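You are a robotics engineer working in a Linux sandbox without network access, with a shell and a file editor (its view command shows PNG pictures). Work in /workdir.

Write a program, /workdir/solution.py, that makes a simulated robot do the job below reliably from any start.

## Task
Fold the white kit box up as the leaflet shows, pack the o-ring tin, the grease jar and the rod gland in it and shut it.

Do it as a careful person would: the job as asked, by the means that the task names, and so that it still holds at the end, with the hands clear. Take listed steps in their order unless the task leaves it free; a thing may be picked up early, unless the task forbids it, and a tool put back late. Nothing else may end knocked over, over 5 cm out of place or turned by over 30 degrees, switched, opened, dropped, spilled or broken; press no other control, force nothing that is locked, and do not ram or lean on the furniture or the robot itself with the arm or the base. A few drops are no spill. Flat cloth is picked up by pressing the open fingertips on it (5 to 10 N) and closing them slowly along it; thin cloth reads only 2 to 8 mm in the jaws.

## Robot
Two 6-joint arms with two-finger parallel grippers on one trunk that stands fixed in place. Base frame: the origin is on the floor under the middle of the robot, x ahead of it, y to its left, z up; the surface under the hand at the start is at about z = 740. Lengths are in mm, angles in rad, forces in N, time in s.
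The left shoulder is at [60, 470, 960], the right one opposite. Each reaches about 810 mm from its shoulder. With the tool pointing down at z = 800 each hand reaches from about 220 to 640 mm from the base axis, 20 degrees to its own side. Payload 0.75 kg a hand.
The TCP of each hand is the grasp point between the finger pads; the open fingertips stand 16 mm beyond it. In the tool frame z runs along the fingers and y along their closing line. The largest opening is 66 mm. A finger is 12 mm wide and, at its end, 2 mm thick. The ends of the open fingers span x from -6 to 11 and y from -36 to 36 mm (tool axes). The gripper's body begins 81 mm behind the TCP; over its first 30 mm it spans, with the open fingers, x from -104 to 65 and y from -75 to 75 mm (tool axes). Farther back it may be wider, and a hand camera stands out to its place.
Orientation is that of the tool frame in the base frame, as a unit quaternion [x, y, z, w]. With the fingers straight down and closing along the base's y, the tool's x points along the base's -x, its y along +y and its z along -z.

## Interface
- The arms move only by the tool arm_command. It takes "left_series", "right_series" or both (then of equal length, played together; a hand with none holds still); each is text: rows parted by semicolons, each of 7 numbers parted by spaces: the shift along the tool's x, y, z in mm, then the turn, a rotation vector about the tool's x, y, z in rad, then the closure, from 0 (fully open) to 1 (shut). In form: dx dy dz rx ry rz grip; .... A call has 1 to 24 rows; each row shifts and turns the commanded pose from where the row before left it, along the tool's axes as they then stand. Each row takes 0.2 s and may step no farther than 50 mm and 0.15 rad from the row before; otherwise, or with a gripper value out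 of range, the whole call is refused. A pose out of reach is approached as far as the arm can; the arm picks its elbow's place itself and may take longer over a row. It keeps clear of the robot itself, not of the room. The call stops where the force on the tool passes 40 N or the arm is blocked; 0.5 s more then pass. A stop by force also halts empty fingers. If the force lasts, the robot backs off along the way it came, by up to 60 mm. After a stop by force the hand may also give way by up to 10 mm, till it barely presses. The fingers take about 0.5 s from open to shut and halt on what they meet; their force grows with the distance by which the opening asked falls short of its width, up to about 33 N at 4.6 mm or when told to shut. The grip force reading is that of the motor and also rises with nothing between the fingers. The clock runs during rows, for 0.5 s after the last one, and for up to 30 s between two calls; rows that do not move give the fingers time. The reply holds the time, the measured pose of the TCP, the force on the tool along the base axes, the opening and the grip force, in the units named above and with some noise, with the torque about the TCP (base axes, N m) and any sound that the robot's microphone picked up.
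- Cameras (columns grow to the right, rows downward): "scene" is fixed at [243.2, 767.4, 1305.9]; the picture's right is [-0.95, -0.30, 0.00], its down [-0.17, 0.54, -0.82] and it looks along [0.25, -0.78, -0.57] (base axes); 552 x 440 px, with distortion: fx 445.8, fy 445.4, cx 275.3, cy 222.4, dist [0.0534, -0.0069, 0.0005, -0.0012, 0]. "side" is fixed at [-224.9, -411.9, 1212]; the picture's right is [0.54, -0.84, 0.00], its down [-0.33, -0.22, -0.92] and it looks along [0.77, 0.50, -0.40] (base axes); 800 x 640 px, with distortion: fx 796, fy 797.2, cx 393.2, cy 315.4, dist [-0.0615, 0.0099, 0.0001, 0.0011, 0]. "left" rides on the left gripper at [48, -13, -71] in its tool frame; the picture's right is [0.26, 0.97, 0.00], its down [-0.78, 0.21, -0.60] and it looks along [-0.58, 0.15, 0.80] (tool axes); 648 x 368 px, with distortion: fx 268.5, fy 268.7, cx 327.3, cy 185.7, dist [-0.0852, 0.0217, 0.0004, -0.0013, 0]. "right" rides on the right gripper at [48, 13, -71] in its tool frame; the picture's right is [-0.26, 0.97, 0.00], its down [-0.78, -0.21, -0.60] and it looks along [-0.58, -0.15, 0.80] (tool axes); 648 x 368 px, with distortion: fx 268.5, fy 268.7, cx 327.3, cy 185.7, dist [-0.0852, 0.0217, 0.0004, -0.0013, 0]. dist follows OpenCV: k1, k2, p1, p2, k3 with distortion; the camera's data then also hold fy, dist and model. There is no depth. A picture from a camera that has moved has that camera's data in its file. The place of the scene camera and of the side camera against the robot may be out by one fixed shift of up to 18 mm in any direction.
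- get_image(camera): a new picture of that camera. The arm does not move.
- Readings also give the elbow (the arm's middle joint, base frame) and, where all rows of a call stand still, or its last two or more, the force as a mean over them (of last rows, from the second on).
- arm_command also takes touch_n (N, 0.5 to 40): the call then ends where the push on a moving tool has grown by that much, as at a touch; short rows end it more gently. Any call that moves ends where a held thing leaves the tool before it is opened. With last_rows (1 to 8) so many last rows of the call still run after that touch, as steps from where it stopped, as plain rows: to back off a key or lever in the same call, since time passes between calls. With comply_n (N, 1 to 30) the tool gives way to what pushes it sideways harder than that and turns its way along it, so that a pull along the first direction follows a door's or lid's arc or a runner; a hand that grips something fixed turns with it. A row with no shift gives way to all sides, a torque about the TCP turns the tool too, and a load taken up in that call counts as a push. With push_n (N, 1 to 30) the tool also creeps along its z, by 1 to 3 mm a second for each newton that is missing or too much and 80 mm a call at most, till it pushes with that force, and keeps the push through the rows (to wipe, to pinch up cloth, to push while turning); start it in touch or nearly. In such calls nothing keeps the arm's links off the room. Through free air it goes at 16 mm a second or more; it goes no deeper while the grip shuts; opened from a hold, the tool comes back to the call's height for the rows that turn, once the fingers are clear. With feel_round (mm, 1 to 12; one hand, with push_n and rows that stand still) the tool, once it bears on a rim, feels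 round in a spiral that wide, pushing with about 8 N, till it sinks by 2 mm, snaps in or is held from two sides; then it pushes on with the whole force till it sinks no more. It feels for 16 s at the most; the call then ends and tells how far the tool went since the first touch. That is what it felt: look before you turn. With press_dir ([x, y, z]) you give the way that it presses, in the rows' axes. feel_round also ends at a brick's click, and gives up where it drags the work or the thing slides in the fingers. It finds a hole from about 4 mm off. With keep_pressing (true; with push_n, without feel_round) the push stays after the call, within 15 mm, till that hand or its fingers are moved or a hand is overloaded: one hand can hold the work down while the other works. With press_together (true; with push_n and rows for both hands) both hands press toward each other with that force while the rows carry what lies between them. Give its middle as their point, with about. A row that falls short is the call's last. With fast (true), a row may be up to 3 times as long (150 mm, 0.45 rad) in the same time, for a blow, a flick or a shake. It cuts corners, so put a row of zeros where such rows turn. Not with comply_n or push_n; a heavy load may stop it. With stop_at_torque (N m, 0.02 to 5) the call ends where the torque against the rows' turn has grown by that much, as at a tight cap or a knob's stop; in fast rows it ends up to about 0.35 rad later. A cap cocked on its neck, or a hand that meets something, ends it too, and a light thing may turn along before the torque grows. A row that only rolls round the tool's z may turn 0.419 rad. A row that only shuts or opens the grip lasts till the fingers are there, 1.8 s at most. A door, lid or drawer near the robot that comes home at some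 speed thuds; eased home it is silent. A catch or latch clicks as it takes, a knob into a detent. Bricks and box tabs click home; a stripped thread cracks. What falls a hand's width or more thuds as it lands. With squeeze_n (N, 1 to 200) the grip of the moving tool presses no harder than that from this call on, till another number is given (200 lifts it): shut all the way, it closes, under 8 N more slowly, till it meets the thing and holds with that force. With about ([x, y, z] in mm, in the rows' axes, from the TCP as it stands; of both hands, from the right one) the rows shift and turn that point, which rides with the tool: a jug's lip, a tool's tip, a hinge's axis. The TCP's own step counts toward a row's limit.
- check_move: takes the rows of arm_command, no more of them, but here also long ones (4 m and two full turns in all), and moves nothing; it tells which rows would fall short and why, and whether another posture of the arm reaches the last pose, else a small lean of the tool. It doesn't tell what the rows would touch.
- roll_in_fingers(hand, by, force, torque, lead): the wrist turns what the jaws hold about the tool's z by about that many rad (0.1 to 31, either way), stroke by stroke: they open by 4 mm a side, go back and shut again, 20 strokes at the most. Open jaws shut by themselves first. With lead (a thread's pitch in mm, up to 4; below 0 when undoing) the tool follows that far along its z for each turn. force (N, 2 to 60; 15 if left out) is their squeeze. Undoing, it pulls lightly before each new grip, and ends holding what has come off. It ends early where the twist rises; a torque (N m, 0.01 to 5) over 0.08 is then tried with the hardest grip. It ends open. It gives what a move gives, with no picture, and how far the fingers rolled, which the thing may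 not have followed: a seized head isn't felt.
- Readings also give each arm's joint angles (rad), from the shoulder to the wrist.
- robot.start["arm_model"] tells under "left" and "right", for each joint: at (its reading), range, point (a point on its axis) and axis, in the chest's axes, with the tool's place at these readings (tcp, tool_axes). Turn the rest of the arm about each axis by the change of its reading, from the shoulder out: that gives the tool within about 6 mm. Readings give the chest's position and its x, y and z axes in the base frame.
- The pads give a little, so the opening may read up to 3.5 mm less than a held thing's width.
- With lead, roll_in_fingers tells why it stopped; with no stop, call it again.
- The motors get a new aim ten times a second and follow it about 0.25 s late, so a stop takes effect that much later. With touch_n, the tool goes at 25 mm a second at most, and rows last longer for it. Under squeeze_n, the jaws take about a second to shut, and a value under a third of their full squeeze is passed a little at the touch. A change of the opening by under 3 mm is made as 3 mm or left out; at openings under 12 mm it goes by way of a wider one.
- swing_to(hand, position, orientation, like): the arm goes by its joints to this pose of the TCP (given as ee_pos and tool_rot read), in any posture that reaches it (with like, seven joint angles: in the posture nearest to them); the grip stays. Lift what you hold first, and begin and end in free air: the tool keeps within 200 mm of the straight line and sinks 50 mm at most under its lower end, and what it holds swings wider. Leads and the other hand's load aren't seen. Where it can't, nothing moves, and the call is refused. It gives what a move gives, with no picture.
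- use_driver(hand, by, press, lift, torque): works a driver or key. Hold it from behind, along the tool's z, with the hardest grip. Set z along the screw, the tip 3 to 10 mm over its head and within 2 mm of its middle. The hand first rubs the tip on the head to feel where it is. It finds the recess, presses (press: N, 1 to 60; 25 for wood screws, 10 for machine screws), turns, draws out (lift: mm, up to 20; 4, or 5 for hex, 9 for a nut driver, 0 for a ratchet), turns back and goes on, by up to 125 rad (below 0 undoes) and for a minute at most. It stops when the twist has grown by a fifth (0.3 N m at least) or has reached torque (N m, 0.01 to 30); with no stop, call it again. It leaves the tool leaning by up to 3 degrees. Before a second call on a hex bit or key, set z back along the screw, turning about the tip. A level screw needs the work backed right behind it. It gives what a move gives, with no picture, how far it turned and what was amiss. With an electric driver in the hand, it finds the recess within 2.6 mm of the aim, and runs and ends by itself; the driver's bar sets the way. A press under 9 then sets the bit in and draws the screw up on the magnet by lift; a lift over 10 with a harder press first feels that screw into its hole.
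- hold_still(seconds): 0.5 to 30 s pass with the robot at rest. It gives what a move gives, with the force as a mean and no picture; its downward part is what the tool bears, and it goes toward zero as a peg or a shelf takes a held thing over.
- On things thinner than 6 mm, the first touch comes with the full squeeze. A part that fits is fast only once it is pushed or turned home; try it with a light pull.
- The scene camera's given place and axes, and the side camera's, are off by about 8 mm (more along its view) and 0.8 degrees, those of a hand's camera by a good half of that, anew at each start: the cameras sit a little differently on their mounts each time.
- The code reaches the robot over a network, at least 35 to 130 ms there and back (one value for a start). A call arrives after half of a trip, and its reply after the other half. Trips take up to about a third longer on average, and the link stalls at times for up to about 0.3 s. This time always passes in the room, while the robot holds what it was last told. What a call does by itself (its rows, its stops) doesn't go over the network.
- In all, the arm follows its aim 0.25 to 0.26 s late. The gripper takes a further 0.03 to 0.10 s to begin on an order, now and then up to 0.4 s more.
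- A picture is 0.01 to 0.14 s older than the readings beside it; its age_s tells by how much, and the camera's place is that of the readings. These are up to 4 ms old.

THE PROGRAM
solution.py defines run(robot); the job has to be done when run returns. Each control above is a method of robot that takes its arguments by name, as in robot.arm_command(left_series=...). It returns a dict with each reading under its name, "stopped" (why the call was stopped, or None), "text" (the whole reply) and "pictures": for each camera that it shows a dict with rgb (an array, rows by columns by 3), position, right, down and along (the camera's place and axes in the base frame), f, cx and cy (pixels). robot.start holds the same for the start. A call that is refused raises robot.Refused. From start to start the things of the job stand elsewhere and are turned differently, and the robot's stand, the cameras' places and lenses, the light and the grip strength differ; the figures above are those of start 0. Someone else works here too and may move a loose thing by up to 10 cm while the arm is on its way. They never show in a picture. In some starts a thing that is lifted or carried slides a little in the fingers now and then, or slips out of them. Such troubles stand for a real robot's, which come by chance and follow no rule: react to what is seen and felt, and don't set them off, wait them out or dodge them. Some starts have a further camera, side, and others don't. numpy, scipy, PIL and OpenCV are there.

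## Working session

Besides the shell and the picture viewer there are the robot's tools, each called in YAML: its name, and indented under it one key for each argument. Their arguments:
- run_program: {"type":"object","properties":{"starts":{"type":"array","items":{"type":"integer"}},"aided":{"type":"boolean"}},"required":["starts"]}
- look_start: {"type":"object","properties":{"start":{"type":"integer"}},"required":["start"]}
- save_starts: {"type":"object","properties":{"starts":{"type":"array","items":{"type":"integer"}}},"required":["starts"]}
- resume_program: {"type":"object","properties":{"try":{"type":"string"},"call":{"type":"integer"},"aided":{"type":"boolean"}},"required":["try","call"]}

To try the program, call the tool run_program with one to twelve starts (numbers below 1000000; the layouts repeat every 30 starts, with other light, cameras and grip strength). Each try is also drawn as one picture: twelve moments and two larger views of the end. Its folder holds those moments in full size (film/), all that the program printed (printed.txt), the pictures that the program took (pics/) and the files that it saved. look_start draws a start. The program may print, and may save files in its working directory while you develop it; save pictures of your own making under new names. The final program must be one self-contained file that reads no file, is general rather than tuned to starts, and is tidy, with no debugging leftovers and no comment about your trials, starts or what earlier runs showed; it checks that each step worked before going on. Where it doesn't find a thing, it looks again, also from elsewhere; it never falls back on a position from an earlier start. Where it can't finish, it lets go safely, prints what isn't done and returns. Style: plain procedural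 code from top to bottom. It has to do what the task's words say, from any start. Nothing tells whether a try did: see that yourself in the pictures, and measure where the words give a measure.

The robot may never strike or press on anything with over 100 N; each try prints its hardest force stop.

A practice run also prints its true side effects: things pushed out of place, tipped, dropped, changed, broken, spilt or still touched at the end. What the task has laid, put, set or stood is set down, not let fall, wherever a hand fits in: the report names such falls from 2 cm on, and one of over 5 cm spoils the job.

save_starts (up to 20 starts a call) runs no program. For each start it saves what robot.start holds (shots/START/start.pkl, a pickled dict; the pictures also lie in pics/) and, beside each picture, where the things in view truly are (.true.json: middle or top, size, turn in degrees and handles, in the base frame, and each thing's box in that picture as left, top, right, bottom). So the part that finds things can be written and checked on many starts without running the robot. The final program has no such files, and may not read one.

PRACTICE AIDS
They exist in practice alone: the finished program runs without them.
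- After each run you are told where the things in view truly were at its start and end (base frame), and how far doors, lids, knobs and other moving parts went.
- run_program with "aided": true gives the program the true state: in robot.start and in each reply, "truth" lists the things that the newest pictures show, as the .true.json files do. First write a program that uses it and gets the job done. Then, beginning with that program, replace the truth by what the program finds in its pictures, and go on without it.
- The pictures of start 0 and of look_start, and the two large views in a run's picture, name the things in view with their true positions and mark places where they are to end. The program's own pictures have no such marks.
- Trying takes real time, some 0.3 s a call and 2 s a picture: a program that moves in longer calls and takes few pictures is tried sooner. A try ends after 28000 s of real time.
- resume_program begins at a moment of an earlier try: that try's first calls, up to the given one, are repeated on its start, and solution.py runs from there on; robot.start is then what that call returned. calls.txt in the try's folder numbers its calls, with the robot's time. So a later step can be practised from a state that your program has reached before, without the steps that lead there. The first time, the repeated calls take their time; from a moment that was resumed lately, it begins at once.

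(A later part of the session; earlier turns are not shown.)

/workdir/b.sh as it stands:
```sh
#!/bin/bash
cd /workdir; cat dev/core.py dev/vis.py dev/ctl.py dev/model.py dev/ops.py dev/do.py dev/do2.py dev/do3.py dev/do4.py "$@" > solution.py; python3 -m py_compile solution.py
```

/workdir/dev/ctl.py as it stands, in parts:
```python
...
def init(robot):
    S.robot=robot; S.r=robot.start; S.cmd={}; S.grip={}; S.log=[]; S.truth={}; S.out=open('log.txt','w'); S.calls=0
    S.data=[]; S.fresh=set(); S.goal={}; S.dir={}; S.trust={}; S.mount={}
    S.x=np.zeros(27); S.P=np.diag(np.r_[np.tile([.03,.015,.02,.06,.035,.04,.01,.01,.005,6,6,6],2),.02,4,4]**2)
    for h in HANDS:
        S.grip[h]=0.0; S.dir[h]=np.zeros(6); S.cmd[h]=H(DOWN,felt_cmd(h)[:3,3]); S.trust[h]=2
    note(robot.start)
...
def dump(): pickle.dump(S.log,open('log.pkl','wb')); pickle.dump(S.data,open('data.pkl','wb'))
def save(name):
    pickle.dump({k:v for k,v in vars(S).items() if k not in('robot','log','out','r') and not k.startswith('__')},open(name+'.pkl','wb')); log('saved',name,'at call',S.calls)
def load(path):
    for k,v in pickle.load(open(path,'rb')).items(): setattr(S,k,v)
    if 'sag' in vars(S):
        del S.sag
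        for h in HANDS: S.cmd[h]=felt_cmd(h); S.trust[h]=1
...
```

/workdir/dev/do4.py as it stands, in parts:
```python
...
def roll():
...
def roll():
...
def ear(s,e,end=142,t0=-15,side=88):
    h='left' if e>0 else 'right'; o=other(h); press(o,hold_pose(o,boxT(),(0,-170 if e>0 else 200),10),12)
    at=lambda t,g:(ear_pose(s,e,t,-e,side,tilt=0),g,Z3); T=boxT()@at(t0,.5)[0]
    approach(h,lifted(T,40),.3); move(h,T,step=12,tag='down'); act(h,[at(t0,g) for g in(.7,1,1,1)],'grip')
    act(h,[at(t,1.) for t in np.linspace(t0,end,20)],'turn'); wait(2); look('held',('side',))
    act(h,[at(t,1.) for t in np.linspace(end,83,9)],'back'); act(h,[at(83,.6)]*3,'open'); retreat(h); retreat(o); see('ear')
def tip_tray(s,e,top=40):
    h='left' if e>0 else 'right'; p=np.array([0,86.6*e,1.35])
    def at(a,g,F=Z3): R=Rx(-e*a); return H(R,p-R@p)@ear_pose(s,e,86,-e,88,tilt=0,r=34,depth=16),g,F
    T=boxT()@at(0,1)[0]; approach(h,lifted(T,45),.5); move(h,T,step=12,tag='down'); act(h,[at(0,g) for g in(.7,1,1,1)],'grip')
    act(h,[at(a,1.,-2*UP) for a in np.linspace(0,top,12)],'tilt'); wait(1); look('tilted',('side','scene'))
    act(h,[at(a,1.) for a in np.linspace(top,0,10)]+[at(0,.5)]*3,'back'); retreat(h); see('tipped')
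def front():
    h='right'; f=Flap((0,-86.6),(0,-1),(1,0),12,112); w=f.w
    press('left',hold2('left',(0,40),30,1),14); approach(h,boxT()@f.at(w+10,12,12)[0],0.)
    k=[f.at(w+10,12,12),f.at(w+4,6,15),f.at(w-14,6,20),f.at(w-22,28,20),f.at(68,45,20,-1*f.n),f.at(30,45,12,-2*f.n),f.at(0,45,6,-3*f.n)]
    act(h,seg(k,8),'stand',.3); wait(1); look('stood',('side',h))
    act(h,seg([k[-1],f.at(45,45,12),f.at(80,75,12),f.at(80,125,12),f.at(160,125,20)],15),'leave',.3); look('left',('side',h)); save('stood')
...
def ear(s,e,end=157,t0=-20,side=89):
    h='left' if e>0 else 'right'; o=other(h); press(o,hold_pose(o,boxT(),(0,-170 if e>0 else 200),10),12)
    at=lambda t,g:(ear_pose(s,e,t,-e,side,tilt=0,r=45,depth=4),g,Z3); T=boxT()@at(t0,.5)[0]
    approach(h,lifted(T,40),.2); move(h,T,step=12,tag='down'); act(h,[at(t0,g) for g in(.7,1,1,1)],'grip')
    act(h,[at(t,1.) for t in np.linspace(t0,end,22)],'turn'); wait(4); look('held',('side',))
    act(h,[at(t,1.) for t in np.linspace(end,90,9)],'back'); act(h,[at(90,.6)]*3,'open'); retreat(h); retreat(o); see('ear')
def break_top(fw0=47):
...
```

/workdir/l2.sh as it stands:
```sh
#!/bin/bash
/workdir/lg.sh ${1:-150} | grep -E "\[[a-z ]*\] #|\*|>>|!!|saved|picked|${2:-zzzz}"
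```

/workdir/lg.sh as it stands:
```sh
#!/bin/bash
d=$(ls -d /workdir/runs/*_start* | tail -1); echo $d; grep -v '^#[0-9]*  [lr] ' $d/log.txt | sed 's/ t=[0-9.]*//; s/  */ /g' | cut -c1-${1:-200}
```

```bash
cd /workdir && cat dev/do.py dev/do2.py dev/do3.py dev/do4.py
```

```text
def world(P): B=boxT(); return [(B@T,g,B[:3,:3]@F) for T,g,F in P]
def lifted(T,dz): return H(np.eye(3),[0,0,dz])@T
def other(h): return 'left' if h=='right' else 'right'
def ready(h): return H(ori(-40 if h=='left' else 40,10),[340,290 if h=='left' else -260,940])
def approach(h,T,g,dz=None):
    z=max(T[2,3]+20,TABLE+120); travel(h,lifted(T,z-T[2,3]),g); move(h,T,step=20)
def retreat(h):
    T=goal(h); move(h,lifted(T,max(15,TABLE+120-T[2,3])),step=20); travel(h,ready(h))
def press(h,Tb,f=20):
    T=boxT()@Tb; approach(h,lifted(T,10),1.)
    play({h:[(lifted(T,z),1.,Z3) for z in(6,3,0)]+[(T,1.,-f*k*UP) for k in(.2,.5,1)]},'press')
def hold3(p,ry,rx,rz): return tip_pose(Ry(ry)@Rx(rx)@Rz(rz)@DOWN,[*p,CARD])
def see(tag=''): look(tag,('scene','side')); truebox()
def place(x,y,yaw,pr,pl):
    a=S.x[24:27].copy(); b=np.array([np.radians(yaw),x,y]); n=int(max(np.linalg.norm(b[1:]-a[1:])/10,abs(b[0]-a[0])*25))+2
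    Bs=[H(Rz(np.degrees(v[0])),[*v[1:],TABLE]) for v in np.linspace(a,b,n)]; P={}
    for h,p in(('right',pr),('left',pl)):
        for tilt in range(0,55,5):
            Ts=[tip_pose(ori(azim(h,app(B,[*p,0])),tilt),app(B,[*p,CARD])) for B in Bs]
            if max(ik(h,T)[1] for T in Ts)<520: break
        press(h,inv(Bs[0])@Ts[0],8); P[h]=[(T,1.,-8*UP) for T in Ts]
    play(P,'drag')
    for h in HANDS: retreat(h)
    see('placed')
def crease(h,f,w,Th,end=138,force=5,**k):
    press(other(h),Th); P=world(f.pick(w,**k)); approach(h,P[0][0],0.); play({h:P},'pick'); see('picked')
    P=f.fold(w,end,force); play({h:world(P)},'fold'); S.robot.hold_still(seconds=5); S.calls+=1; look('held',('side',h))
    play({h:world(f.leave(w,P[-1]))}); retreat(h); retreat(other(h)); see('creased')
def ear(s,e):
    h='left' if e>0 else 'right'; press(other(h),hold2(other(h),(-s*10,-e*25),20,-s),15)
    P=world(ear_path(s,e,30 if s>0 else 15)); approach(h,P[0][0],0.); k=len(P)*2//3
    play({h:P[:k]},'sweep'); look('swept',('side',h)); play({h:P[k:]},'pinch'); S.robot.hold_still(seconds=4); S.calls+=1; look('held',('side',h))
    play({h:[(P[-1][0],0.)]*3}); retreat(h); retreat(other(h)); see('ear')
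def offset(h,p=(2.8,0,16)): return boxT()[:3,:3].T@(app(tool(h),p)-app(goal(h),p))
def act(h,P,tag='',brace=0.):
    """rows in the box frame; the other hand keeps pressing and leans against the push"""
    P=world(P); paths={h:P}
    if brace: o=other(h); paths[o]=[(goal(o),S.grip[o],-S.press*UP-brace*F*[1,1,0]) for _,_,F in P]
    return play(paths,tag,still=(other(h),))
def press(h,Tb,f=20):
    T=boxT()@Tb; approach(h,lifted(T,10),1.); S.press=f
    play({h:[(lifted(T,z),1.,Z3) for z in(6,3,0)]+[(T,1.,-f*k*UP) for k in(.2,.5,1)]},'press')
class Flap:
    def __init__(s,hinge,out,ahead,tilt,w,skew=4):
        s.o=np.array([*hinge,0.]); s.n=np.array([*out,0.]); s.a=np.array([*ahead,0.]); s.tilt=tilt; s.w=w
        s.side=np.sign(np.cross(UP,s.a)@s.n); s.skew=skew
    def ori(s,lean):
        return Rz(s.skew*s.side)@turn(np.cross(UP,s.n),lean)@turn(np.cross(s.a,UP),s.tilt)@frame(-UP,np.cross(UP,s.a))
    def at(s,r,z,lean,F=Z3,op=66):
        R=s.ori(lean); c=np.array([[x,s.side*op/2,16.07] for x in(-2.1,7.7)])@R.T
        return H(R,s.o+s.n*r+UP*z-c[c[:,2].argmin()]),1-op/66,F
    def polar(s,r,t,lean,along=0,across=0,z0=0,op=66):
        t=np.radians(t); u=s.n*np.cos(t)+UP*np.sin(t); v=-s.n*np.sin(t)+UP*np.cos(t)
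        return s.at(r*np.cos(t),z0+r*np.sin(t),lean,-along*u+across*v,op)
def pick(h,f,top=40,push=8,lift=2):
    w=f.w; L=6; approach(h,boxT()@f.at(w+9,12,L)[0],0.)
    act(h,[f.at(w+9,z,L) for z in(8,4,1,0)]+[f.at(w+9,0,L,-k*UP) for k in(3,6)],'down')
    act(h,[f.at(w+x,0,L,-6*UP-3*f.n) for x in(7,4,2,0)]+[f.at(w,0,L,-5*UP-k*f.n) for k in(7,10,10)],'edge',.4)
    e=offset(h); w+=e@f.n; z=e[2]; log('   edge at',e@f.n,z)
    P=[f.polar(w,0,L,push,k,z) for k in(-3,-1)]+[f.polar(w,t,L,push,lift*min(1,t/15),z) for t in(1,3,6,10,15,20,25,30,35,top)]
    act(h,P+seg([P[-1],f.at(w+14,w*np.sin(np.radians(top)),L),f.at(w+14,12,12)],10)[1:],'pick',.6)
def fold(h,f,end=138,force=5,op=30):
    w=f.w; r=w*.72
    k=[f.at(w+14,12,12),f.at(w+10,1,12),f.at(w-2,1,12),f.at(w*.75,w*.28,12,-3*f.n),f.at(w*.4,w*.5,12,-3*f.n,(op+66)/2)]
    k+=[f.polar(r,t,12+max(0,t-90)*.2,0,force*t/end,2.7,op) for t in np.linspace(90,end,4)]
    act(h,seg(k),'fold',.6); S.robot.hold_still(seconds=5); S.calls+=1; look('held',('side',h))
    act(h,seg([k[-1],f.at(0,w*.8,15,Z3,op),f.at(18,w*.8,10,Z3,op+10),f.at(18,w+25,5,Z3,op+10)],12),'leave',.6)
def crease(h,f,Th,end=138,force=5,**k):
    press(other(h),Th); pick(h,f,**k); see('picked'); fold(h,f,end,force); retreat(h); retreat(other(h)); see('creased')
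def ready(h): return H(ori(-40 if h=='left' else 40,10),[300,400 if h=='left' else -300,960])
def wait(t): S.r=S.robot.hold_still(seconds=t); S.calls+=1
def tipin(h,f):
    op=S.r[h+'_opening']; p=app(inv(boxT())@tool(h),[[x,f.side*op/2,16.07] for x in(-2.1,7.7)]); p=p[p[:,2].argmin()]-f.o
    return p@f.n,p[2]
def probe(h,f,name,tag):
    snap('side'); r,z=tipin(h,f); b=S.truth['white kit box']
    log('   *',tag,'tip r %.1f z %.1f R %.1f ang %.1f'%(r,z,np.hypot(r,z),np.degrees(np.arctan2(z,r))),'flap',S.truth[name]['now'],b['centre'],b['yaw'],b['tilt'])
def pick(h,f,push=6,lift=2.5,top=48):
    w=f.w; L=8; approach(h,boxT()@f.at(w+9,12,L)[0],0.)
    act(h,[f.at(w+9,z,L) for z in(8,4,1,0)]+[f.at(w+9,0,L,-k*UP) for k in(2,4)]+[f.at(w+x,0,L,-4*UP-3*f.n) for x in(7,4,2,0)]+[f.at(w,0,L,-3*UP-k*f.n) for k in(6,8,8)],'edge',.3)
    w,z=tipin(h,f)
    act(h,[f.polar(w,0,L,push,k,z) for k in(-2,0)]+[f.polar(w,t,L,push,lift*min(1,t/15),z) for t in np.r_[np.array([.3,1,2.5,5])*53/w,np.linspace(9*53/w,top,int(w/6.5))]],'lift',.3); wait(2); look('lifted',('side',))
    r,z=tipin(h,f); log('   picked w %.1f R %.1f ang %.1f'%(w,np.hypot(r,z),np.degrees(np.arctan2(z,r))))
    act(h,seg([f.polar(w,top,L,push/2),f.at(w+10,w*.6,L),f.at(w+10,12,12)],10),'off',.3)
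def fold(h,f,name,end=138,force=5,op=30):
    w=f.w; r=w*.72
    k=[f.at(w+10,12,12),f.at(w+6,3,12),f.at(w*.88,3,12),f.at(w*.75,w*.3,12,-2*f.n),f.at(w*.4,w*.5,12,-3*f.n,(op+66)/2)]
    k+=[f.polar(r,t,12+max(0,t-90)*.2,0,force*t/end,2.7,op) for t in np.linspace(90,end,4)]
    act(h,seg(k),'fold',.3); wait(5); probe(h,f,name,'held')
    act(h,seg([k[-1],f.at(0,w*.8,15,Z3,op),f.at(18,w*.8,10,Z3,op+10),f.at(18,w+25,5,Z3,op+10)],12),'leave',.3)
def crease(h,f,name,Th,**k):
    press(other(h),Th,16); pick(h,f); fold(h,f,name,**k); retreat(h); retreat(other(h)); see('creased')
def ear(s,e):
    h='left' if e>0 else 'right'; press(other(h),hold2(other(h),(-s*10,-e*25),20,-s),12)
    P=ear_path(s,e,30 if s>0 else 15); approach(h,boxT()@P[0][0],0.); k=len(P)*2//3
    act(h,P[:k],'sweep',.3); look('swept',('side',h)); act(h,P[k:],'pinch',.3); wait(4); look('held',('side',h))
    act(h,[(P[-1][0],0.,Z3)]*3); retreat(h); retreat(other(h)); see('ear')
def ear_pose(s,e,t,flip,side=86,tilt=10,r=38,depth=9):
    n=('right' if s>0 else 'left'); m=n+(' back ear' if e>0 else ' front ear')
    z=Rz(s*e*tilt)@[-s,0,0]; R=frame(z,UP*flip)
    return panel_frames({n+' side':side,m:t})[m]@H(R,np.array([s*(147.5-depth),e*(83.3+r),CARD/2])-R@[2.8,0,0])
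def place(x,y,yaw,pr,pl):
    a=S.x[24:27].copy(); b=np.array([np.radians(yaw),x,y]); n=int(max(np.linalg.norm(b[1:]-a[1:])/10,abs(b[0]-a[0])*25))+3
    Bs=[H(Rz(np.degrees(v[0])),[*v[1:],TABLE]) for v in np.linspace(a,b,n)]; P={}
    for h,p in(('right',pr),('left',pl)):
        for tilt in range(0,55,5):
            Ts=[tip_pose(ori(azim(h,app(B,[*p,0])),tilt),app(B,[*p,CARD])) for B in Bs]
            if max(ik(h,T)[1] for T in Ts)<500: break
        d=app(Bs[-1],[*p,0])-app(Bs[0],[*p,0]); F=-8*UP+3*d/(np.linalg.norm(d)+2)
        press(h,inv(Bs[0])@Ts[0],8); P[h]=[(T,1.,F) for T in Ts]+[(Ts[-1],1.,F),(Ts[-1],1.,-6*UP)]
    play(P,'drag')
    for h in HANDS: retreat(h)
    see('placed')
def ear(s,e,end=142):
    h='left' if e>0 else 'right'; o=other(h); press(o,hold_pose(o,boxT(),(0,-170 if e>0 else 200),10),12)
    at=lambda t,g:(ear_pose(s,e,t,-e,tilt=0),g,Z3); T=boxT()@at(0,.5)[0]
    approach(h,lifted(T,40),.4); move(h,T,step=12,tag='down'); act(h,[at(0,g) for g in(.7,1,1,1)],'grip'); look('gripped',('side',))
    act(h,[at(t,1.) for t in np.linspace(0,end,20)],'turn'); wait(4); look('held',('side',h))
    act(h,[at(t,1.) for t in np.linspace(end,83,9)],'back'); act(h,[at(83,.6)]*3,'open'); retreat(h); retreat(o); see('ear'); look('',('left','right'))
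def front():
    h='right'; f=Flap((0,-86.6),(0,-1),(1,0),12,112); w=f.w
    press('left',hold2('left',(0,40),30,1),16); pick(h,f,push=7,lift=1.6,top=50); look('picked',('side',))
    if S.truth['front wall']['now']<3: raise SystemExit
    k=[f.at(w+10,12,12),f.at(w+4,5,15),f.at(w-14,5,20),f.at(w-22,28,20),f.at(68,45,20,-1*f.n),f.at(30,45,12,-2*f.n),f.at(0,45,6,-3*f.n)]
    act(h,seg(k,8),'stand',.3); wait(2); look('stood',('side',h))
    act(h,seg([k[-1],f.at(45,45,12),f.at(80,75,12),f.at(80,125,12),f.at(160,125,20),f.at(160,45,20)],15),'leave',.3); look('left',('side',h)); save('stood')
def roll():
    h='right'; f=Flap((0,-86.6),(0,-1),(1,0),12,112,0)
    def at(r,z,lean,op,F=Z3): R=f.ori(lean); return H(R,f.o+f.n*r+UP*z-R@[2.8,-f.side*op/2,16.07]),1-op/66,F
    k=[at(98,68,20,66),at(20,66,15,66,-2*f.n),at(-15,66,8,66,-4*f.n),at(-32,58,4,55,-3*f.n-4*UP)]
    act(h,seg(k,8),'over',.3); look('over',('side',h))
    k=[k[-1],at(-36,46,2,42,-6*UP),at(-34,34,0,38,-5*UP),at(-26,25,0,30,-4*UP)]
    act(h,seg(k,4),'down',.3); look('down',('side',h))
    k=[k[-1],at(-16,20,0,19),at(-7,18,0,7),at(-3.5,18,0,0)]
    act(h,seg(k,3)+[k[-1]]*3,'pinch'); wait(2); look('pinched',('side',h))
    act(h,[at(-16,18,0,25)]*3,'open'); retreat(h); retreat('left'); see('rolled'); look('',HANDS)
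def uv(a): a=np.radians(a); return np.array([np.cos(a),np.sin(a)])
def break_inner(fw0=47):
    h='right'; f=Flap((0,-86.6),(0,-1),(1,0),12,112,0)
    def at(fw,iw,s,g,pull=0):
        R=f.ori(90-fw-iw); r,z=59.8*uv(fw)+s*uv(fw+iw); a,b=pull*uv(fw)
        return H(R,f.o+f.n*r+UP*(z+1.35)-R@[2.8,0,0]),g,f.n*a+UP*b
    act(h,seg([(inv(boxT())@goal(h),S.grip[h],Z3),at(fw0,0,90,.3),at(fw0,0,30,.3)],15)+[at(fw0,0,30,g) for g in(.6,1,1,1)],'grip'); look('gripped',('side',))
    for a,b in((0,.4),(.4,1)):
        act(h,[at(fw0+(22-fw0)*t,98*t,30,1.,4) for t in np.linspace(a,b,9)],'bend',.3); look('bent',('side',))
    wait(3); look('held',('side',))
    act(h,[at(22+(45-22)*t,98-43*t,30,1.) for t in np.linspace(0,1,6)]+[at(45,55,30,.4)]*3+seg([at(45,55,30,.4),at(45,55,90,.4)],15),'let go'); look('broken',('side','scene'))
def roll():
    h='right'; f=Flap((0,-86.6),(0,-1),(1,0),12,112,0)
    def at(r,z,lean,op,F=Z3): R=f.ori(lean); return H(R,f.o+f.n*r+UP*z-R@[2.8,-f.side*op/2,16.07]),1-op/66,F
    act(h,seg([(inv(boxT())@goal(h),S.grip[h],Z3),at(60,115,20,66),at(60,80,20,66)],20),'to')
    k=[at(60,80,20,66),at(20,80,18,66,-1*f.n),at(-15,74,10,66,-2*f.n-UP),at(-33,62,4,55,-1*f.n-3*UP)]
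    act(h,seg(k,8),'over',.3); look('over',('side',h))
    k=[k[-1],at(-36,50,2,45,-3*UP),at(-34,36,0,42,-3*UP),at(-28,25,0,34,-2*UP)]
    act(h,seg(k,4),'down',.3); look('down',('side',h)); save('down')
    k=[k[-1],at(-16,20,0,19),at(-7,18,0,7),at(-3.5,18,0,0)]
    act(h,seg(k,3)+[k[-1]]*3,'pinch'); wait(2); look('pinched',('side',h))
    act(h,[at(-16,18,0,25)]*3,'open'); look('opened',('side',h)); retreat(h); retreat('left'); see('rolled'); look('',HANDS)
def here(h): return inv(boxT())@goal(h),S.grip[h],Z3
def roll():
    h='right'; f=Flap((0,-86.6),(0,-1),(1,0),12,112,0)
    def at(r,z,lean,op,F=Z3): R=f.ori(lean); return H(R,f.o+f.n*r+UP*z-R@[2.8,-f.side*op/2,16.07]),1-op/66,F
    act(h,seg([here(h),at(60,115,20,66),at(60,80,20,66)],20),'to')
    k=[at(60,80,20,66),at(20,80,20,66,-1*f.n),at(-15,74,20,66,-2*f.n-UP),at(-31,62,22,60,-1*f.n-2*UP),at(-32,56,22,48,-2*UP),at(-32,51,20,42,-3*UP)]
    act(h,seg(k,6),'over',.3); look('over',('side',))
    k=[k[-1],at(-29,40,12,35,-3*UP),at(-22,28,5,26,-2*UP)]
    act(h,seg(k,3),'down',.3); look('down',('side',h)); save('down')
    k=[k[-1],at(-14,22,0,17),at(-7,20,0,7),at(-3.5,20,0,0)]
    act(h,seg(k,3)+[k[-1]]*3,'pinch'); wait(2); look('pinched',('side',h)); save('pinched')
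    act(h,[at(-16,20,0,25)]*3,'open'); look('opened',('side',h))
def fold(h,f,name,end=138,force=5,op=30,over=0):
    w=f.w; r=w*.74
    k=[f.at(w+10,12,12),f.at(w+6,3,12),f.at(w*.88,3,12),f.at(w*.75,w*.3,12,-2*f.n),f.at(w*.4,w*.5,12,-3*f.n,(op+66)/2)]
    k+=[f.polar(r,t,12+max(0,t-90)*.2,0,force*t/end,2.7,op) for t in np.linspace(90,end,4)]
    P=seg(k)
    if over:
        for u in np.linspace(0,1,6)[1:]: T,g,F=f.polar(r,end+(152-end)*u,22,0,force,2.7,op); P.append((T,g,F-u*over*UP))
        k.append(P[-1])
    act(h,P,'fold',.3); wait(2); probe(h,f,name,'held'); wait(2); probe(h,f,name,'held'); angles()
    act(h,seg([k[-1],f.at(-w*.4,w*.65,18,Z3,op),f.at(0,w*.8,15,Z3,op),f.at(18,w*.8,10,Z3,op+10),f.at(18,w+25,5,Z3,op+10)],12),'leave',.3)
def ear(s,e,end=142,t0=-15,side=88):
    h='left' if e>0 else 'right'; o=other(h); press(o,hold_pose(o,boxT(),(0,-170 if e>0 else 200),10),12)
    at=lambda t,g:(ear_pose(s,e,t,-e,side,tilt=0),g,Z3); T=boxT()@at(t0,.5)[0]
    approach(h,lifted(T,40),.3); move(h,T,step=12,tag='down'); act(h,[at(t0,g) for g in(.7,1,1,1)],'grip')
    act(h,[at(t,1.) for t in np.linspace(t0,end,20)],'turn'); wait(2); look('held',('side',))
    act(h,[at(t,1.) for t in np.linspace(end,83,9)],'back'); act(h,[at(83,.6)]*3,'open'); retreat(h); retreat(o); see('ear')
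def tip_tray(s,e,top=40):
    h='left' if e>0 else 'right'; p=np.array([0,86.6*e,1.35])
    def at(a,g,F=Z3): R=Rx(-e*a); return H(R,p-R@p)@ear_pose(s,e,86,-e,88,tilt=0,r=34,depth=16),g,F
    T=boxT()@at(0,1)[0]; approach(h,lifted(T,45),.5); move(h,T,step=12,tag='down'); act(h,[at(0,g) for g in(.7,1,1,1)],'grip')
    act(h,[at(a,1.,-2*UP) for a in np.linspace(0,top,12)],'tilt'); wait(1); look('tilted',('side','scene'))
    act(h,[at(a,1.) for a in np.linspace(top,0,10)]+[at(0,.5)]*3,'back'); retreat(h); see('tipped')
def front():
    h='right'; f=Flap((0,-86.6),(0,-1),(1,0),12,112); w=f.w
    press('left',hold2('left',(0,40),30,1),14); approach(h,boxT()@f.at(w+10,12,12)[0],0.)
    k=[f.at(w+10,12,12),f.at(w+4,6,15),f.at(w-14,6,20),f.at(w-22,28,20),f.at(68,45,20,-1*f.n),f.at(30,45,12,-2*f.n),f.at(0,45,6,-3*f.n)]
    act(h,seg(k,8),'stand',.3); wait(1); look('stood',('side',h))
    act(h,seg([k[-1],f.at(45,45,12),f.at(80,75,12),f.at(80,125,12),f.at(160,125,20)],15),'leave',.3); look('left',('side',h)); save('stood')
def crease(h,f,name,Th,push=6,**k):
    press(other(h),Th,16); pick(h,f,push); fold(h,f,name,**k); retreat(h); retreat(other(h)); see('creased')
def clamp():
    h='right'; f=Flap((0,-86.6),(0,-1),(1,0),12,112,0)
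    def at(r,z,lean,op,F=Z3): R=f.ori(lean); return H(R,f.o+f.n*r+UP*z-R@[2.8,-f.side*op/2,16.07]),1-op/66,F
    k=[at(-24,28,0,28),at(-31,24,0,35),at(-31,12,0,35,-2*UP)]
    act(h,seg(k,3)+[k[-1]]*2,'lower'); look('low',('side',h))
    k=[k[-1],at(-22,10,0,26,-2*UP),at(-14,9,0,17,-2*UP)]
    act(h,seg(k,2)+[k[-1]]*2,'pinch'); look('half',('side',h))
    k=[k[-1],at(-7,9,0,7),at(-3.5,9,0,0)]
    act(h,seg(k,2)+[k[-1]]*3,'pinch'); wait(2); look('pinched',('side',h)); save('pinched')
    act(h,[at(-16,9,0,25)]*3,'open'); look('opened',('side',h))
def jaws(h,g,n=3,**kw):
    S.r=S.robot.arm_command(**{h+'_series':txt([[0]*6+[g]]*n)},**kw); S.calls+=1; S.grip[h]=g
    log('   >>',[l for l in S.r['text'].split('\n') if not l.startswith(('left_','right_','time_s','chest','left joints','right joints','truth','stops so far'))],S.r[h+'_opening'],S.r[h+'_grip_force'])
def flank(x,y,z,tilt=66):
    R=Rx(-tilt)@DOWN; s=-np.sign(R[2,1])
    return H(R,np.array([x,y,z])-R@[2.8,7*s,4])
def clamp_pose(x,z,y=-83.2,tilt=0): R=Ry(-tilt)@DOWN; return H(R,np.array([x,y,z])-R@[2.8,0,16.07])
def angles(tag=''):
    b=S.truth['white kit box']
    log('   [%s] #%d'%(tag,S.calls),b['centre'],b['yaw'],b['tilt'],' '.join(('%s=%.1f' if 'side' in n else '%s=%.0f')%(''.join(w[0] for w in n.split()),S.truth[n]['now']) for n in PANELS if n in S.fresh and abs(S.truth[n].get('now',0))>1.5)); S.fresh=set()
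def tipof(h): return app(tool(h),[2.8,0,16])
def press(h,Tb,f=20):
    T=boxT()@Tb; approach(h,lifted(T,10),1.); S.press=f
    play({h:[(lifted(T,z),1.,Z3) for z in(6,3,0)]+[(T,1.,-f*k*UP) for k in(.2,.5,1,1)]},'press'); S.anchor=tipof(h)
def follow(h):
    p=tipof(h); S.x[25:27]+=(p-S.anchor)[:2]; S.anchor=p
def fold(h,f,name,end=132,force=4,op=30,over=0):
    w=f.w; r=w*.76; o=other(h); follow(o)
    k=[f.at(w+10,12,12),f.at(w+6,2.5,12),f.at(w*.88,2.5,12),f.at(w*.75,w*.3,12,-2*f.n),f.at(w*.4,w*.5,12,-3*f.n,(op+66)/2)]
    k+=[f.polar(r,t,12+max(0,t-90)*.2,0,force*t/end,2.7,op) for t in np.linspace(90,end,4)]
    act(h,seg(k),'fold',.5)
    if over:
        follow(o); P=[]
        for u in np.linspace(0,1,7): T,g,F=f.polar(r,end+(150-end)*u,21,0,0,2.7,op); P.append((T,g,-(force+u*over)*UP))
        act(h,P,'overfold',.5); k.append(P[-1])
    wait(4); probe(h,f,name,'held'); angles()
    act(h,seg([k[-1],f.at(-w*.4,w*.65,18,Z3,op),f.at(0,w*.8,15,Z3,op),f.at(18,w*.8,10,Z3,op+10),f.at(18,w+25,5,Z3,op+10)],12),'leave',.3)
def ear(s,e,end=157,t0=-20,side=89):
    h='left' if e>0 else 'right'; o=other(h); press(o,hold_pose(o,boxT(),(0,-170 if e>0 else 200),10),12)
    at=lambda t,g:(ear_pose(s,e,t,-e,side,tilt=0,r=45,depth=4),g,Z3); T=boxT()@at(t0,.5)[0]
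    approach(h,lifted(T,40),.2); move(h,T,step=12,tag='down'); act(h,[at(t0,g) for g in(.7,1,1,1)],'grip')
    act(h,[at(t,1.) for t in np.linspace(t0,end,22)],'turn'); wait(4); look('held',('side',))
    act(h,[at(t,1.) for t in np.linspace(end,90,9)],'back'); act(h,[at(90,.6)]*3,'open'); retreat(h); retreat(o); see('ear')
def break_top(fw0=47):
    h='right'; f=Flap((0,-86.6),(0,-1),(1,0),12,112,0)
    def at(fw,wt,s,g,pull=0):
        R=f.ori(90-fw-wt); r,z=52.9*uv(fw)+s*uv(fw+wt); a,b=pull*uv(fw)
        return H(R,f.o+f.n*r+UP*(z+1.35)-R@[2.8,0,0]),g,f.n*a+UP*b
    act(h,seg([here(h),at(fw0,0,97,.3),at(fw0,0,37,.3)],15)+[at(fw0,0,37,g) for g in(.6,1,1,1)],'grip'); look('gripped',('side',))
    act(h,[at(fw0+(70-fw0)*t,0,37,1.,-12*t) for t in(.25,.5,.75,1)]+[at(70,42*t,37,1.,-12) for t in np.linspace(0,1,8)],'bend',.3); look('bent',('side',))
    act(h,[at(70-45*t,42+55*t,37,1.,-12+9*t) for t in np.linspace(0,1,9)],'bend',.3); wait(3); look('held',('side',))
    act(h,[at(25+(43-25)*t,97-47*t,37,1.) for t in np.linspace(0,1,6)]+[at(43,50,37,.4)]*3+seg([at(43,50,37,.4),at(43,50,97,.4)],15),'let go'); look('broken',('side','scene'))
def roll():
    h='right'; f=Flap((0,-86.6),(0,-1),(1,0),12,112,0)
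    def at(r,z,lean,op,F=Z3): R=f.ori(lean); return H(R,f.o+f.n*r+UP*z-R@[2.8,-f.side*op/2,16.07]),1-op/66,F
    act(h,seg([here(h),at(70,115,20,66),at(70,78,20,66)],20),'to'); follow('left')
    k=[at(70,78,20,66),at(20,78,20,66,-1*f.n),at(-15,72,20,66,-2*f.n-UP),at(-38,60,22,64,-1*f.n-2*UP)]
    act(h,seg(k,6),'over',.3); look('over',('side',))
    k=[k[-1],at(-43,50,20,57,-3*UP),at(-41,36,12,49,-4*UP)]
    act(h,seg(k,3),'down',.3); look('down',('side',h)); save('down')
    k=[k[-1],at(-33,24,5,38,-4*UP),at(-22,16,0,25,-3*UP)]
    act(h,seg(k,3)+[k[-1]]*2,'down'); look('low',('side',h)); retreat('left'); save('low')
    jaws(h,1.); look('shut',('side',h)); jaws(h,.55); look('open',('side',))
```

```bash
cd /workdir && for i in 17 18; do echo "--- e$i"; cat dev/e$i.py; done; cat dev/hull.py dev/aud3.py dev/opt.py dev/crop.py; ls runs/032_start26 | head -30
```

```text
--- e17
def fine(tag):
    snap('side'); snap('left'); log('   *',tag,[(''.join(w[0] for w in n.split()),S.truth[n]['now']) for n in('right side','left side','right front ear','left front ear','front wall','wall top','inner wall')],S.truth['white kit box']['centre'],S.r['right_opening'],S.r['right_grip_force'])
def run(robot):
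    init(robot)
    try:
        load('/workdir/runs/029_start26/x.pkl'); h='right'; truebox(); S.cmd[h]=felt_cmd(h)
        T=inv(boxT())@tool(h); T[1,3]=-63; T[2,3]=25
        act(h,seg([here(h),(T,.6,Z3)],3)+[(T,.6,Z3)]*2); see(); log(inv(boxT())@tool(h))
        p=np.array([62,-83,0]); at=lambda z,F=0:(H(Rz(-25),p-Rz(-25)@p)@flank(62,-82,z),1.,-F*UP)
        approach('left',boxT()@at(72)[0],1.); fine('over')
        for P in([at(z) for z in(68,64,61,59)]+[at(57,3),at(56,6),at(55.6,8)],[at(55.6,f) for f in(11,14,17,20)]):
            act('left',P+[P[-1]]*2,'press'); fine('pressed')
        for op in(20,16,13,10,6,0):
            T[1,3]=-88+max(op,9)/2; act(h,[(T,1-op/66,Z3)]*4,'close'); fine(op)
        wait(5); fine('wait')
        jaws(h,.7); fine('open'); act('left',[at(z) for z in(58,62,70,80)]); fine('up')
        if S.truth['wall top']['now']>80: retreat('left'); retreat(h); see(); look('',HANDS); save('front')
    finally: dump()
--- e18
def run(robot):
    init(robot)
    try:
        load('/workdir/runs/008_start26/cal.pkl'); travel('left',ready('left')); travel('right',ready('right')); see()
        place(435,40,0,(0,-120),(0,200))
        crease('right',Flap((-96.5,-20),(-1,0),(0,1),20,53),'left side',hold3((35,10),-10,-36,115),8,over=12); save('near')
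        place(345,30,0,(0,-120),(0,200)); save('placed')
        crease('left',Flap((96.5,40),(1,0),(0,-1),38,53),'right side',hold3((-35,10),-11,34,17),8,over=10); save('sides')
        for s,e in((-1,1),(1,1),(1,-1),(-1,-1)): ear(s,e)
        save('ears'); tip_tray(-1,-1); save('tipped'); front(); break_top(); save('broken'); roll()
    finally: dump()
from scipy.spatial import cKDTree, ConvexHull
BODY=[((-32,32),(-75,75),(-92,-81)),((-108,-55),(-25,25),(-138,-92)),((-60,-25),(-18,18),(-135,-110)),((28,65),(-22,22),(-92,-66)),((-28,28),(-32,32),(-225,-92))]
def corners(b): return np.array([[x,y,z] for x in b[0] for y in b[1] for z in b[2]],float)
def fingerhull(op,s): return np.array([(x,s*(op/2+yy),z) for x,yy,z in[(-2.1,0,16),(7.7,0,16),(7.7,2,16),(-2.1,2,16),(-27,6,-50),(23,6,-50),(23,28,-50),(-27,28,-50),(-22,5,-81),(20,5,-81),(20,28,-81),(-22,28,-81)]])
def surf(V,st=7):
    out=[]
    for t in ConvexHull(V).simplices:
        a,b,c=V[t]; n=int(max(np.linalg.norm(a-b),np.linalg.norm(a-c),np.linalg.norm(c-b))/st)+1
        out+=[a+(b-a)*i/n+(c-a)*j/n for i in range(n+1) for j in range(n+1-i)]
    P=np.array(out); return P[np.unique(np.round(P/4),axis=0,return_index=True)[1]]
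BP=np.vstack([surf(corners(b)) for b in BODY]); FP={s:surf(fingerhull(0,s),4) for s in(1,-1)}
def handpts(T,g,fingers=True): return app(T,np.vstack([BP]+[(FP[s]+[0,s*33*(1-g),0])[FP[s][:,2]<(99 if fingers else -45)] for s in(1,-1)]))
def boxpts(B,ang,skip=()):
    F=panel_frames(ang); out=[]
    for n,(_,_,_,P) in PANELS.items():
        if n in skip: continue
        G=np.stack(np.meshgrid(np.arange(P[:,0].min(),P[:,0].max()+.1,3),np.arange(P[:,1].min(),P[:,1].max()+.1,3)),-1).reshape(-1,2)
        G=G[[cv2.pointPolygonTest(P.astype(np.float32),tuple(map(float,g)),False)>=0 for g in G]]
        out.append(app(B@F[n],np.c_[G,np.full(len(G),1.35)]))
    return np.vstack(out)
def plate(P): return np.linalg.norm(np.maximum(np.c_[P[:,0]-180,np.maximum(P[:,2]-833,783-P[:,2])],0),axis=1).min()
def leaflet(P): return ((600+(P[:,2]-740)*0.6-P[:,0])*0.86).min()
def audit(name,B,h,path,other=None,ang=None,skip=()):
    Q=[];D=[];pl=lf=tb=oh=bx=999
    K=cKDTree(handpts(B@other[0],other[1])) if other else None; KB=cKDTree(boxpts(B,ang,skip)) if ang is not None else None
    for T,g,*F in path:
        q,d=ik(h,B@T); Q.append(q*57.3);D.append(d); P=handpts(B@T,g); Pb=handpts(B@T,g,False)
        pl=min(pl,plate(P)); lf=min(lf,leaflet(P)); tb=min(tb,Pb[:,2].min()-740)
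        if K: oh=min(oh,K.query(P)[0].min())
        if KB: bx=min(bx,KB.query(P)[0].min())
    Q=np.array(Q)
    print('%-18s %s d %3d q2 %3d q5 %3d..%3d q4 %4d q6 %4d..%4d | plate %3d leaf %3d table %3d hand %3d box %3d'%(name,h[0],max(D),Q[:,1].max(),Q[:,4].min(),Q[:,4].max(),abs(Q[:,3]).max(),Q[:,5].min(),Q[:,5].max(),pl,lf,tb,oh,bx))
for f in('core','vis','ctl','model','hull','ops','do','do2','do3','do4'): exec(open(f'dev/{f}.py').read())
def gap(Ta,ga,Tb,gb):
    P,Q=handpts(Ta,ga),handpts(Tb,gb); d,i=cKDTree(P).query(Q); j=d.argmin(); return round(d[j]),app(inv(Ta),P[i[j]]),app(inv(Tb),Q[j])
FL=H(np.eye(3),[2.8,0,0])@H(Rz(180),[0,0,0])@H(np.eye(3),[-2.8,0,0])
if __name__=='__main__':
  for xr,xl,t in((-5,60,12),(-30,40,12),(-40,45,12),(-40,45,25),(-20,50,30)):
    for flip in(0,1):
      for yaw in(0,30):
        Tl=flank(xl,-83,56)
        if flip: Tl=Tl@FL
        p=np.array([xl,-83,0]); Tl=H(Rz(-yaw),p-Rz(-yaw)@p)@Tl
        print(xr,xl,t,flip,yaw,*gap(clamp_pose(xr,10,tilt=t),.85,Tl,1.))
import sys
for f in('core','vis','ctl','model','hull','ops'): exec(open(f'dev/{f}.py').read())
def best_hold(name,B,h,path,ang,xs,ys,skip=('base',),dmax=535,n=2500):
    o='left' if h=='right' else 'right'
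    K=cKDTree(np.vstack([handpts(B@T,g)[::3] for T,g,*F in path[::3]+path[-1:]])); KB=cKDTree(boxpts(B,ang,skip))
    rng=np.random.default_rng(0); lo=np.array([xs[0],ys[0],-45,-45,-180]); hi=np.array([xs[1],ys[1],45,45,180])
    def f(v):
        T=B@tip_pose(Ry(v[2])@Rx(v[3])@Rz(v[4])@DOWN,[v[0],v[1],CARD]); q,d=ik(o,T)
        if d>dmax or abs(q[5])>2.75 or abs(q[3])>1.6 or q[4]<.2: return -99,None
        P=handpts(T,1)[::3]; c=[K.query(P,distance_upper_bound=100)[0].min(),plate(P),leaflet(P),KB.query(P,distance_upper_bound=60)[0].min()+15,handpts(T,1,False)[::3,2].min()-740+15]
        return min(c)-.02*np.hypot(v[2],v[3]),(np.round(c),round(d),np.round(q*57.3))
    b=(-100,None,None)
    for i in range(n):
        v=rng.uniform(lo,hi) if i<n//2 else np.clip(b[1]+rng.normal(size=5)*(hi-lo)*.04,lo,hi); s,info=f(v)
        if s>b[0]: b=(s,v,info)
    print(name,np.round(b[1]),b[2])
if __name__=='__main__':
    N=H(np.eye(3),[360,20,740]); F=H(np.eye(3),[435,20,740])
    def flapop(name,B,h,f,w,xs,ys,ang={}):
        P=f.fold(w,138,5); P=f.pick(w)+P+f.leave(w,P[-1]); audit(name,B,h,P); best_hold(name,B,h,P,ang,xs,ys)
    flapop('far',N,'left',Flap((96.5,40),(1,0),(0,-1),38),53,(-35,-34),(10,11))
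    flapop('near r',F,'right',Flap((-96.5,-20),(-1,0),(0,1),20),53,(35,36),(10,11),{'right side':80})
    flapop('near r',F,'right',Flap((-96.5,20),(-1,0),(0,1),35),53,(35,36),(50,51),{'right side':80})
    flapop('near l',F,'left',Flap((-96.5,-20),(-1,0),(0,-1),35),53,(35,36),(-51,-50),{'right side':80})
import sys,glob,cv2; sys.path.insert(0,'/workdir/dev'); from mont import mont
d=sorted(glob.glob('/workdir/runs/*_start*'))[-1] if sys.argv[1]=='.' else glob.glob('/workdir/runs/%s_start*'%sys.argv[1])[0]
cols,w=int(sys.argv[2]),int(sys.argv[3]); ims=[];L=[]; box=None
for a in sys.argv[4:]:
    if ',' in a: box=[int(v) for v in a.split(',')]; continue
    if a=='-': box=None; continue
    f=glob.glob(d+'/pics/%s_*.png'%a)[0]; im=cv2.imread(f); ims.append(im[box[1]:box[3],box[0]:box[2]] if box else im); L.append(f.split('/')[-1][:-4])
cv2.imwrite('/workdir/v/m.png',mont(ims,cols,w,L))
calls.txt
data.pkl
film
film.png
log.pkl
log.txt
near.pkl
pics
placed.pkl
printed.txt
sides.pkl
solution.py
```

View /workdir/start0/pics/000_scene.png

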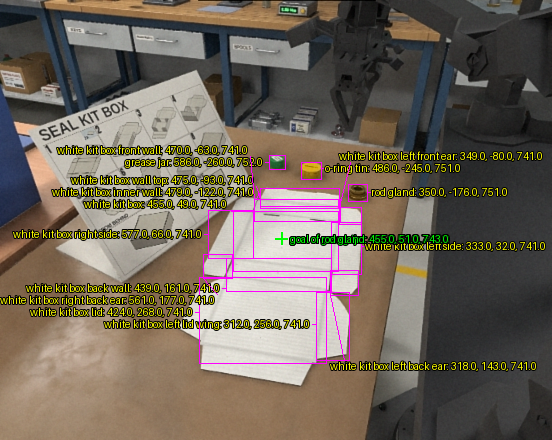

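```bash
cd /workdir && cat > dev/e19.py <<'E'
def run(robot):
    init(robot)
    try:
        load('/workdir/runs/032_start26/sides.pkl')
        for s,e in((-1,1),(1,1),(1,-1),(-1,-1)): ear(s,e,t0=-10)
        save('ears'); tip_tray(-1,-1); save('tipped'); front(); break_top(); save('broken'); roll()
    finally: dump()
E
./b.sh dev/e19.py
```

```text
(no output)
```

resume_program:
  try: "032_start26"
  call: 105
  aided: true

```text
start 26: the program ran to its end; ended at 481 s after 125 calls; force stops 0; side effects: kit box front is still touched; kit box inner is still touched; picture: runs/033_start26/film.png
truly, at the start (base frame, mm): white kit box middle [388.0, 42.0, 741.0], turned -6.0 degrees; o-ring tin middle [306.0, -241.0, 751.0], turned -98.0 degrees; white kit box inside top [388.0, 44.0, 743.0], turned -6.0 degrees; grease jar middle [536.0, -163.0, 752.0], turned 99.0 degrees; rod gland middle [406.0, -210.0, 751.0], turned -26.0 degrees; white kit box left side middle [265.0, 54.0, 741.0], turned to 0.0 degrees (shut 90.0, open 0.0); white kit box back wall middle [399.0, 155.0, 741.0], turned to -0.0 degrees (shut 90.0, open 0.0); white kit box front wall middle [377.0, -70.0, 741.0], turned to -0.0 degrees (shut 90.0, open 0.0); white kit box left back ear middle [276.0, 166.0, 741.0], turned to 0.0 degrees (shut 90.0, open 0.0); white kit box left front ear middle [255.0, -58.0, 741.0], turned to -0.0 degrees (shut 90.0, open 0.0); white kit box wall top middle [374.0, -100.0, 741.0], turned to -0.0 degrees (shut 90.0, open 0.0); white kit box right side middle [511.0, 30.0, 741.0], turned to 0.0 degrees (shut 90.0, open 0.0); white kit box inner wall middle [371.0, -129.0, 741.0], turned to -0.0 degrees (shut 90.0,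 open 0.0); white kit box right back ear middle [521.0, 142.0, 741.0], turned to 0.0 degrees (shut 90.0, open 0.0); white kit box right front ear middle [499.0, -82.0, 741.0], turned to -0.0 degrees (shut 90.0, open 0.0); white kit box lid middle [410.0, 263.0, 741.0], turned to 0.0 degrees (shut 90.0, open 0.0)
truly, at the end (base frame, mm): white kit box middle [338.0, 27.0, 741.0], turned 4.0 degrees; o-ring tin middle [306.0, -241.0, 751.0], turned -98.0 degrees; white kit box inside top [338.0, 28.0, 743.0], turned 4.0 degrees; grease jar middle [536.0, -163.0, 752.0], turned 99.0 degrees; rod gland middle [406.0, -210.0, 751.0], turned -26.0 degrees; white kit box inner wall middle [342.0, -43.0, 770.0], turned to 58.7 degrees (shut 90.0, open 0.0); white kit box front wall middle [343.0, -60.0, 768.0], turned to 88.7 degrees (shut 90.0, open 0.0); white kit box wall top middle [343.0, -57.0, 794.0], turned to 96.3 degrees (shut 90.0, open 0.0); white kit box left side middle [241.0, 21.0, 768.0], turned to 90.3 degrees (shut 90.0, open 0.0); white kit box right side middle [434.0, 33.0, 768.0], turned to 90.1 degrees (shut 90.0, open 0.0); white kit box left back ear middle [266.0, 106.0, 768.0], turned to 88.9 degrees (shut 90.0, open 0.0); white kit box right back ear middle [399.0, 114.0, 768.0], turned to 89.2 degrees (shut 90.0, open 0.0); white kit box back wall middle [331.0, 140.0, 742.0], turned to 0.0 degrees (shut 90.0, open 0.0); white kit box lid flap middle [317.0, 351.0, 742.0], turned to 0.1 degrees (shut 90.0, open 0.0); white kit box lid middle [324.0, 247.0, 742.0], turned to -0.0 degrees (shut 90.0, open 0.0); white kit box left lid wing middle [211.0, 244.0, 742.0], turned to 0.2 degrees (shut 90.0, open 0.0)
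truly, parts that move: white kit box left side turns from 90 (shut) to 0 (open) degrees: 0 at the start, 0 to 150.3 on the way, 90.3 at the end; white kit box back wall turns from 90 (shut) to 0 (open) degrees: -0 at the start, -3.7 to 0.1 on the way, 0 at the end; white kit box front wall turns from 90 (shut) to 0 (open) degrees: -0 at the start, -0.5 to 90.5 on the way, 88.7 at the end; white kit box left back ear turns from 90 (shut) to 0 (open) degrees: 0 at the start, -41.1 to 156.2 on the way, 88.9 at the end; white kit box left front ear turns from 90 (shut) to 0 (open) degrees: -0 at the start, -41.1 to 157.2 on the way, 89.5 at the end; white kit box wall top turns from 90 (shut) to 0 (open) degrees: -0 at the start, -0.4 to 98.2 on the way, 96.3 at the end; white kit box right side turns from 90 (shut) to 0 (open) degrees: 0 at the start, 0 to 159 on the way, 90.1 at the end; white kit box inner wall turns from 90 (shut) to 0 (open) degrees: -0 at the start, -0 to 63.4 on the way, 58.7 at the end
```

```bash
cd /workdir && ./l2.sh 220 'shut|open'; ls runs/033_start26/pics | tail -22 | tr '\n' ' '
```

```text
 [held] #116 [349.0, 27.0, 742.0] 2.0 1 rs=91.1 rfe=-37 rbe=-35 ls=89.6 lfe=-18 lbe=156
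#118 open l box [-47.9 84.1 50.6] err [1.6 0.8 1.4] F [7.2, -9.9, -6.2] op 26.0 d 429
 [ear] #124 [347.0, 25.0, 742.0] 1.0 0 rfe=-37 lfe=-18 lbe=89
 [held] #134 [347.0, 25.0, 743.0] 2.0 1 rs=88.6 rfe=-37 rbe=156 ls=87.2 lfe=-18 lbe=89
#136 open l box [53.6 84.5 47.8] err [-1.5 1.2 -1.3] F [5.8, -6.3, -6.0] op 26.0 d 496
 [ear] #142 [346.0, 23.0, 742.0] 2.0 0 rfe=-37 lfe=-18 lbe=89
 [held] #152 [345.0, 23.0, 742.0] 2.0 0 rs=87.7 rfe=156 rbe=89 lbe=89
#154 open r box [ 54.9 -84. 49.1] err [-0.3 -0.7 0. ] F [7.5, 8.4, -6.3] op 26.0 d 539
 [ear] #160 [344.0, 25.0, 742.0] 2.0 0 rfe=89 lfe=-18 lbe=89
 [held] #171 [344.0, 25.0, 743.0] 2.0 1 rbe=89 ls=87.1 lfe=157 lbe=89 bw=-4 l=3
#173 open r box [-47.6 -83.1 50.6] err [1.9 0.2 1.4] F [0.2, -2.0, 0.6] op 26.0 d 472
 [ear] #179 [342.0, 27.0, 742.0] 2.0 0 rfe=89 lfe=89 lbe=89
saved ears at call 179
 [tilted] #187 [338.0, 7.0, 794.0] 4.0 37 rs=88.5 rfe=89 rbe=89 ls=89.1 lfe=85 lbe=89 fw=37 bw=-2
 [tipped] #192 [338.0, 26.0, 741.0] 3.0 0 rfe=89 lfe=85 lbe=89 fw=16
saved tipped at call 192
 [stood] #201 [337.0, 27.0, 741.0] 3.0 0 rs=88.4 rfe=90 rbe=89 ls=86.4 lfe=90 lbe=89 fw=90
 [left] #204 [337.0, 27.0, 741.0] 3.0 0 rs=88.4 rfe=90 rbe=89 ls=86.4 lfe=90 lbe=89 fw=47
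saved stood at call 204
 [gripped] #206 [337.0, 27.0, 741.0] 3.0 0 rs=88.4 rfe=90 rbe=89 ls=86.4 lfe=90 lbe=89 fw=45
 [bent] #208 [337.0, 28.0, 741.0] 3.0 0 rs=88.4 rfe=90 rbe=89 ls=86.4 lfe=90 lbe=89 fw=66 wt=33 iw=13
 [held] #211 [337.0, 28.0, 741.0] 3.0 0 rs=88.4 rfe=90 rbe=89 ls=86.4 lfe=90 lbe=89 fw=26 wt=85 iw=10
 [broken] #214 [337.0, 28.0, 741.0] 3.0 0 rs=88.4 rfe=90 rbe=89 ls=86.4 lfe=90 lbe=89 fw=37 wt=48
saved broken at call 214
 [over] #217 [337.0, 28.0, 741.0] 3.0 0 rs=88.7 rfe=91 rbe=89 ls=87.7 lfe=97 lbe=89 fw=90 wt=80 iw=6
 [down] #220 [337.0, 28.0, 741.0] 3.0 0 rs=90.1 rfe=90 rbe=89 ls=90.5 lfe=93 lbe=89 fw=90 wt=98 iw=23
saved down at call 220
 [low] #223 [337.0, 28.0, 741.0] 3.0 0 rs=90.1 rfe=90 rbe=89 ls=90.5 lfe=91 lbe=89 fw=90 wt=98 iw=59
saved low at call 225
 >> [] 22.9 23.2
 [shut] #228 [338.0, 29.0, 741.0] 3.0 0 rs=90.1 rfe=90 rbe=89 ls=90.4 lfe=90 lbe=89 fw=89 wt=96 iw=63
 >> [] 27.8 2.8
 [open] #230 [338.0, 27.0, 741.0] 4.0 0 rs=90.1 rfe=90 rbe=89 ls=90.3 lfe=90 lbe=89 fw=89 wt=96 iw=59
250_side.json 250_side.png 252_side.json 252_side.png 253_scene.json 253_scene.png 256_side.json 256_side.png 258_side.json 258_side.png 259_right.json 259_right.png 261_side.json 261_side.png 262_right.json 262_right.png 266_side.json 266_side.png 267_right.json 267_right.png 269_side.json 269_side.png 
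```

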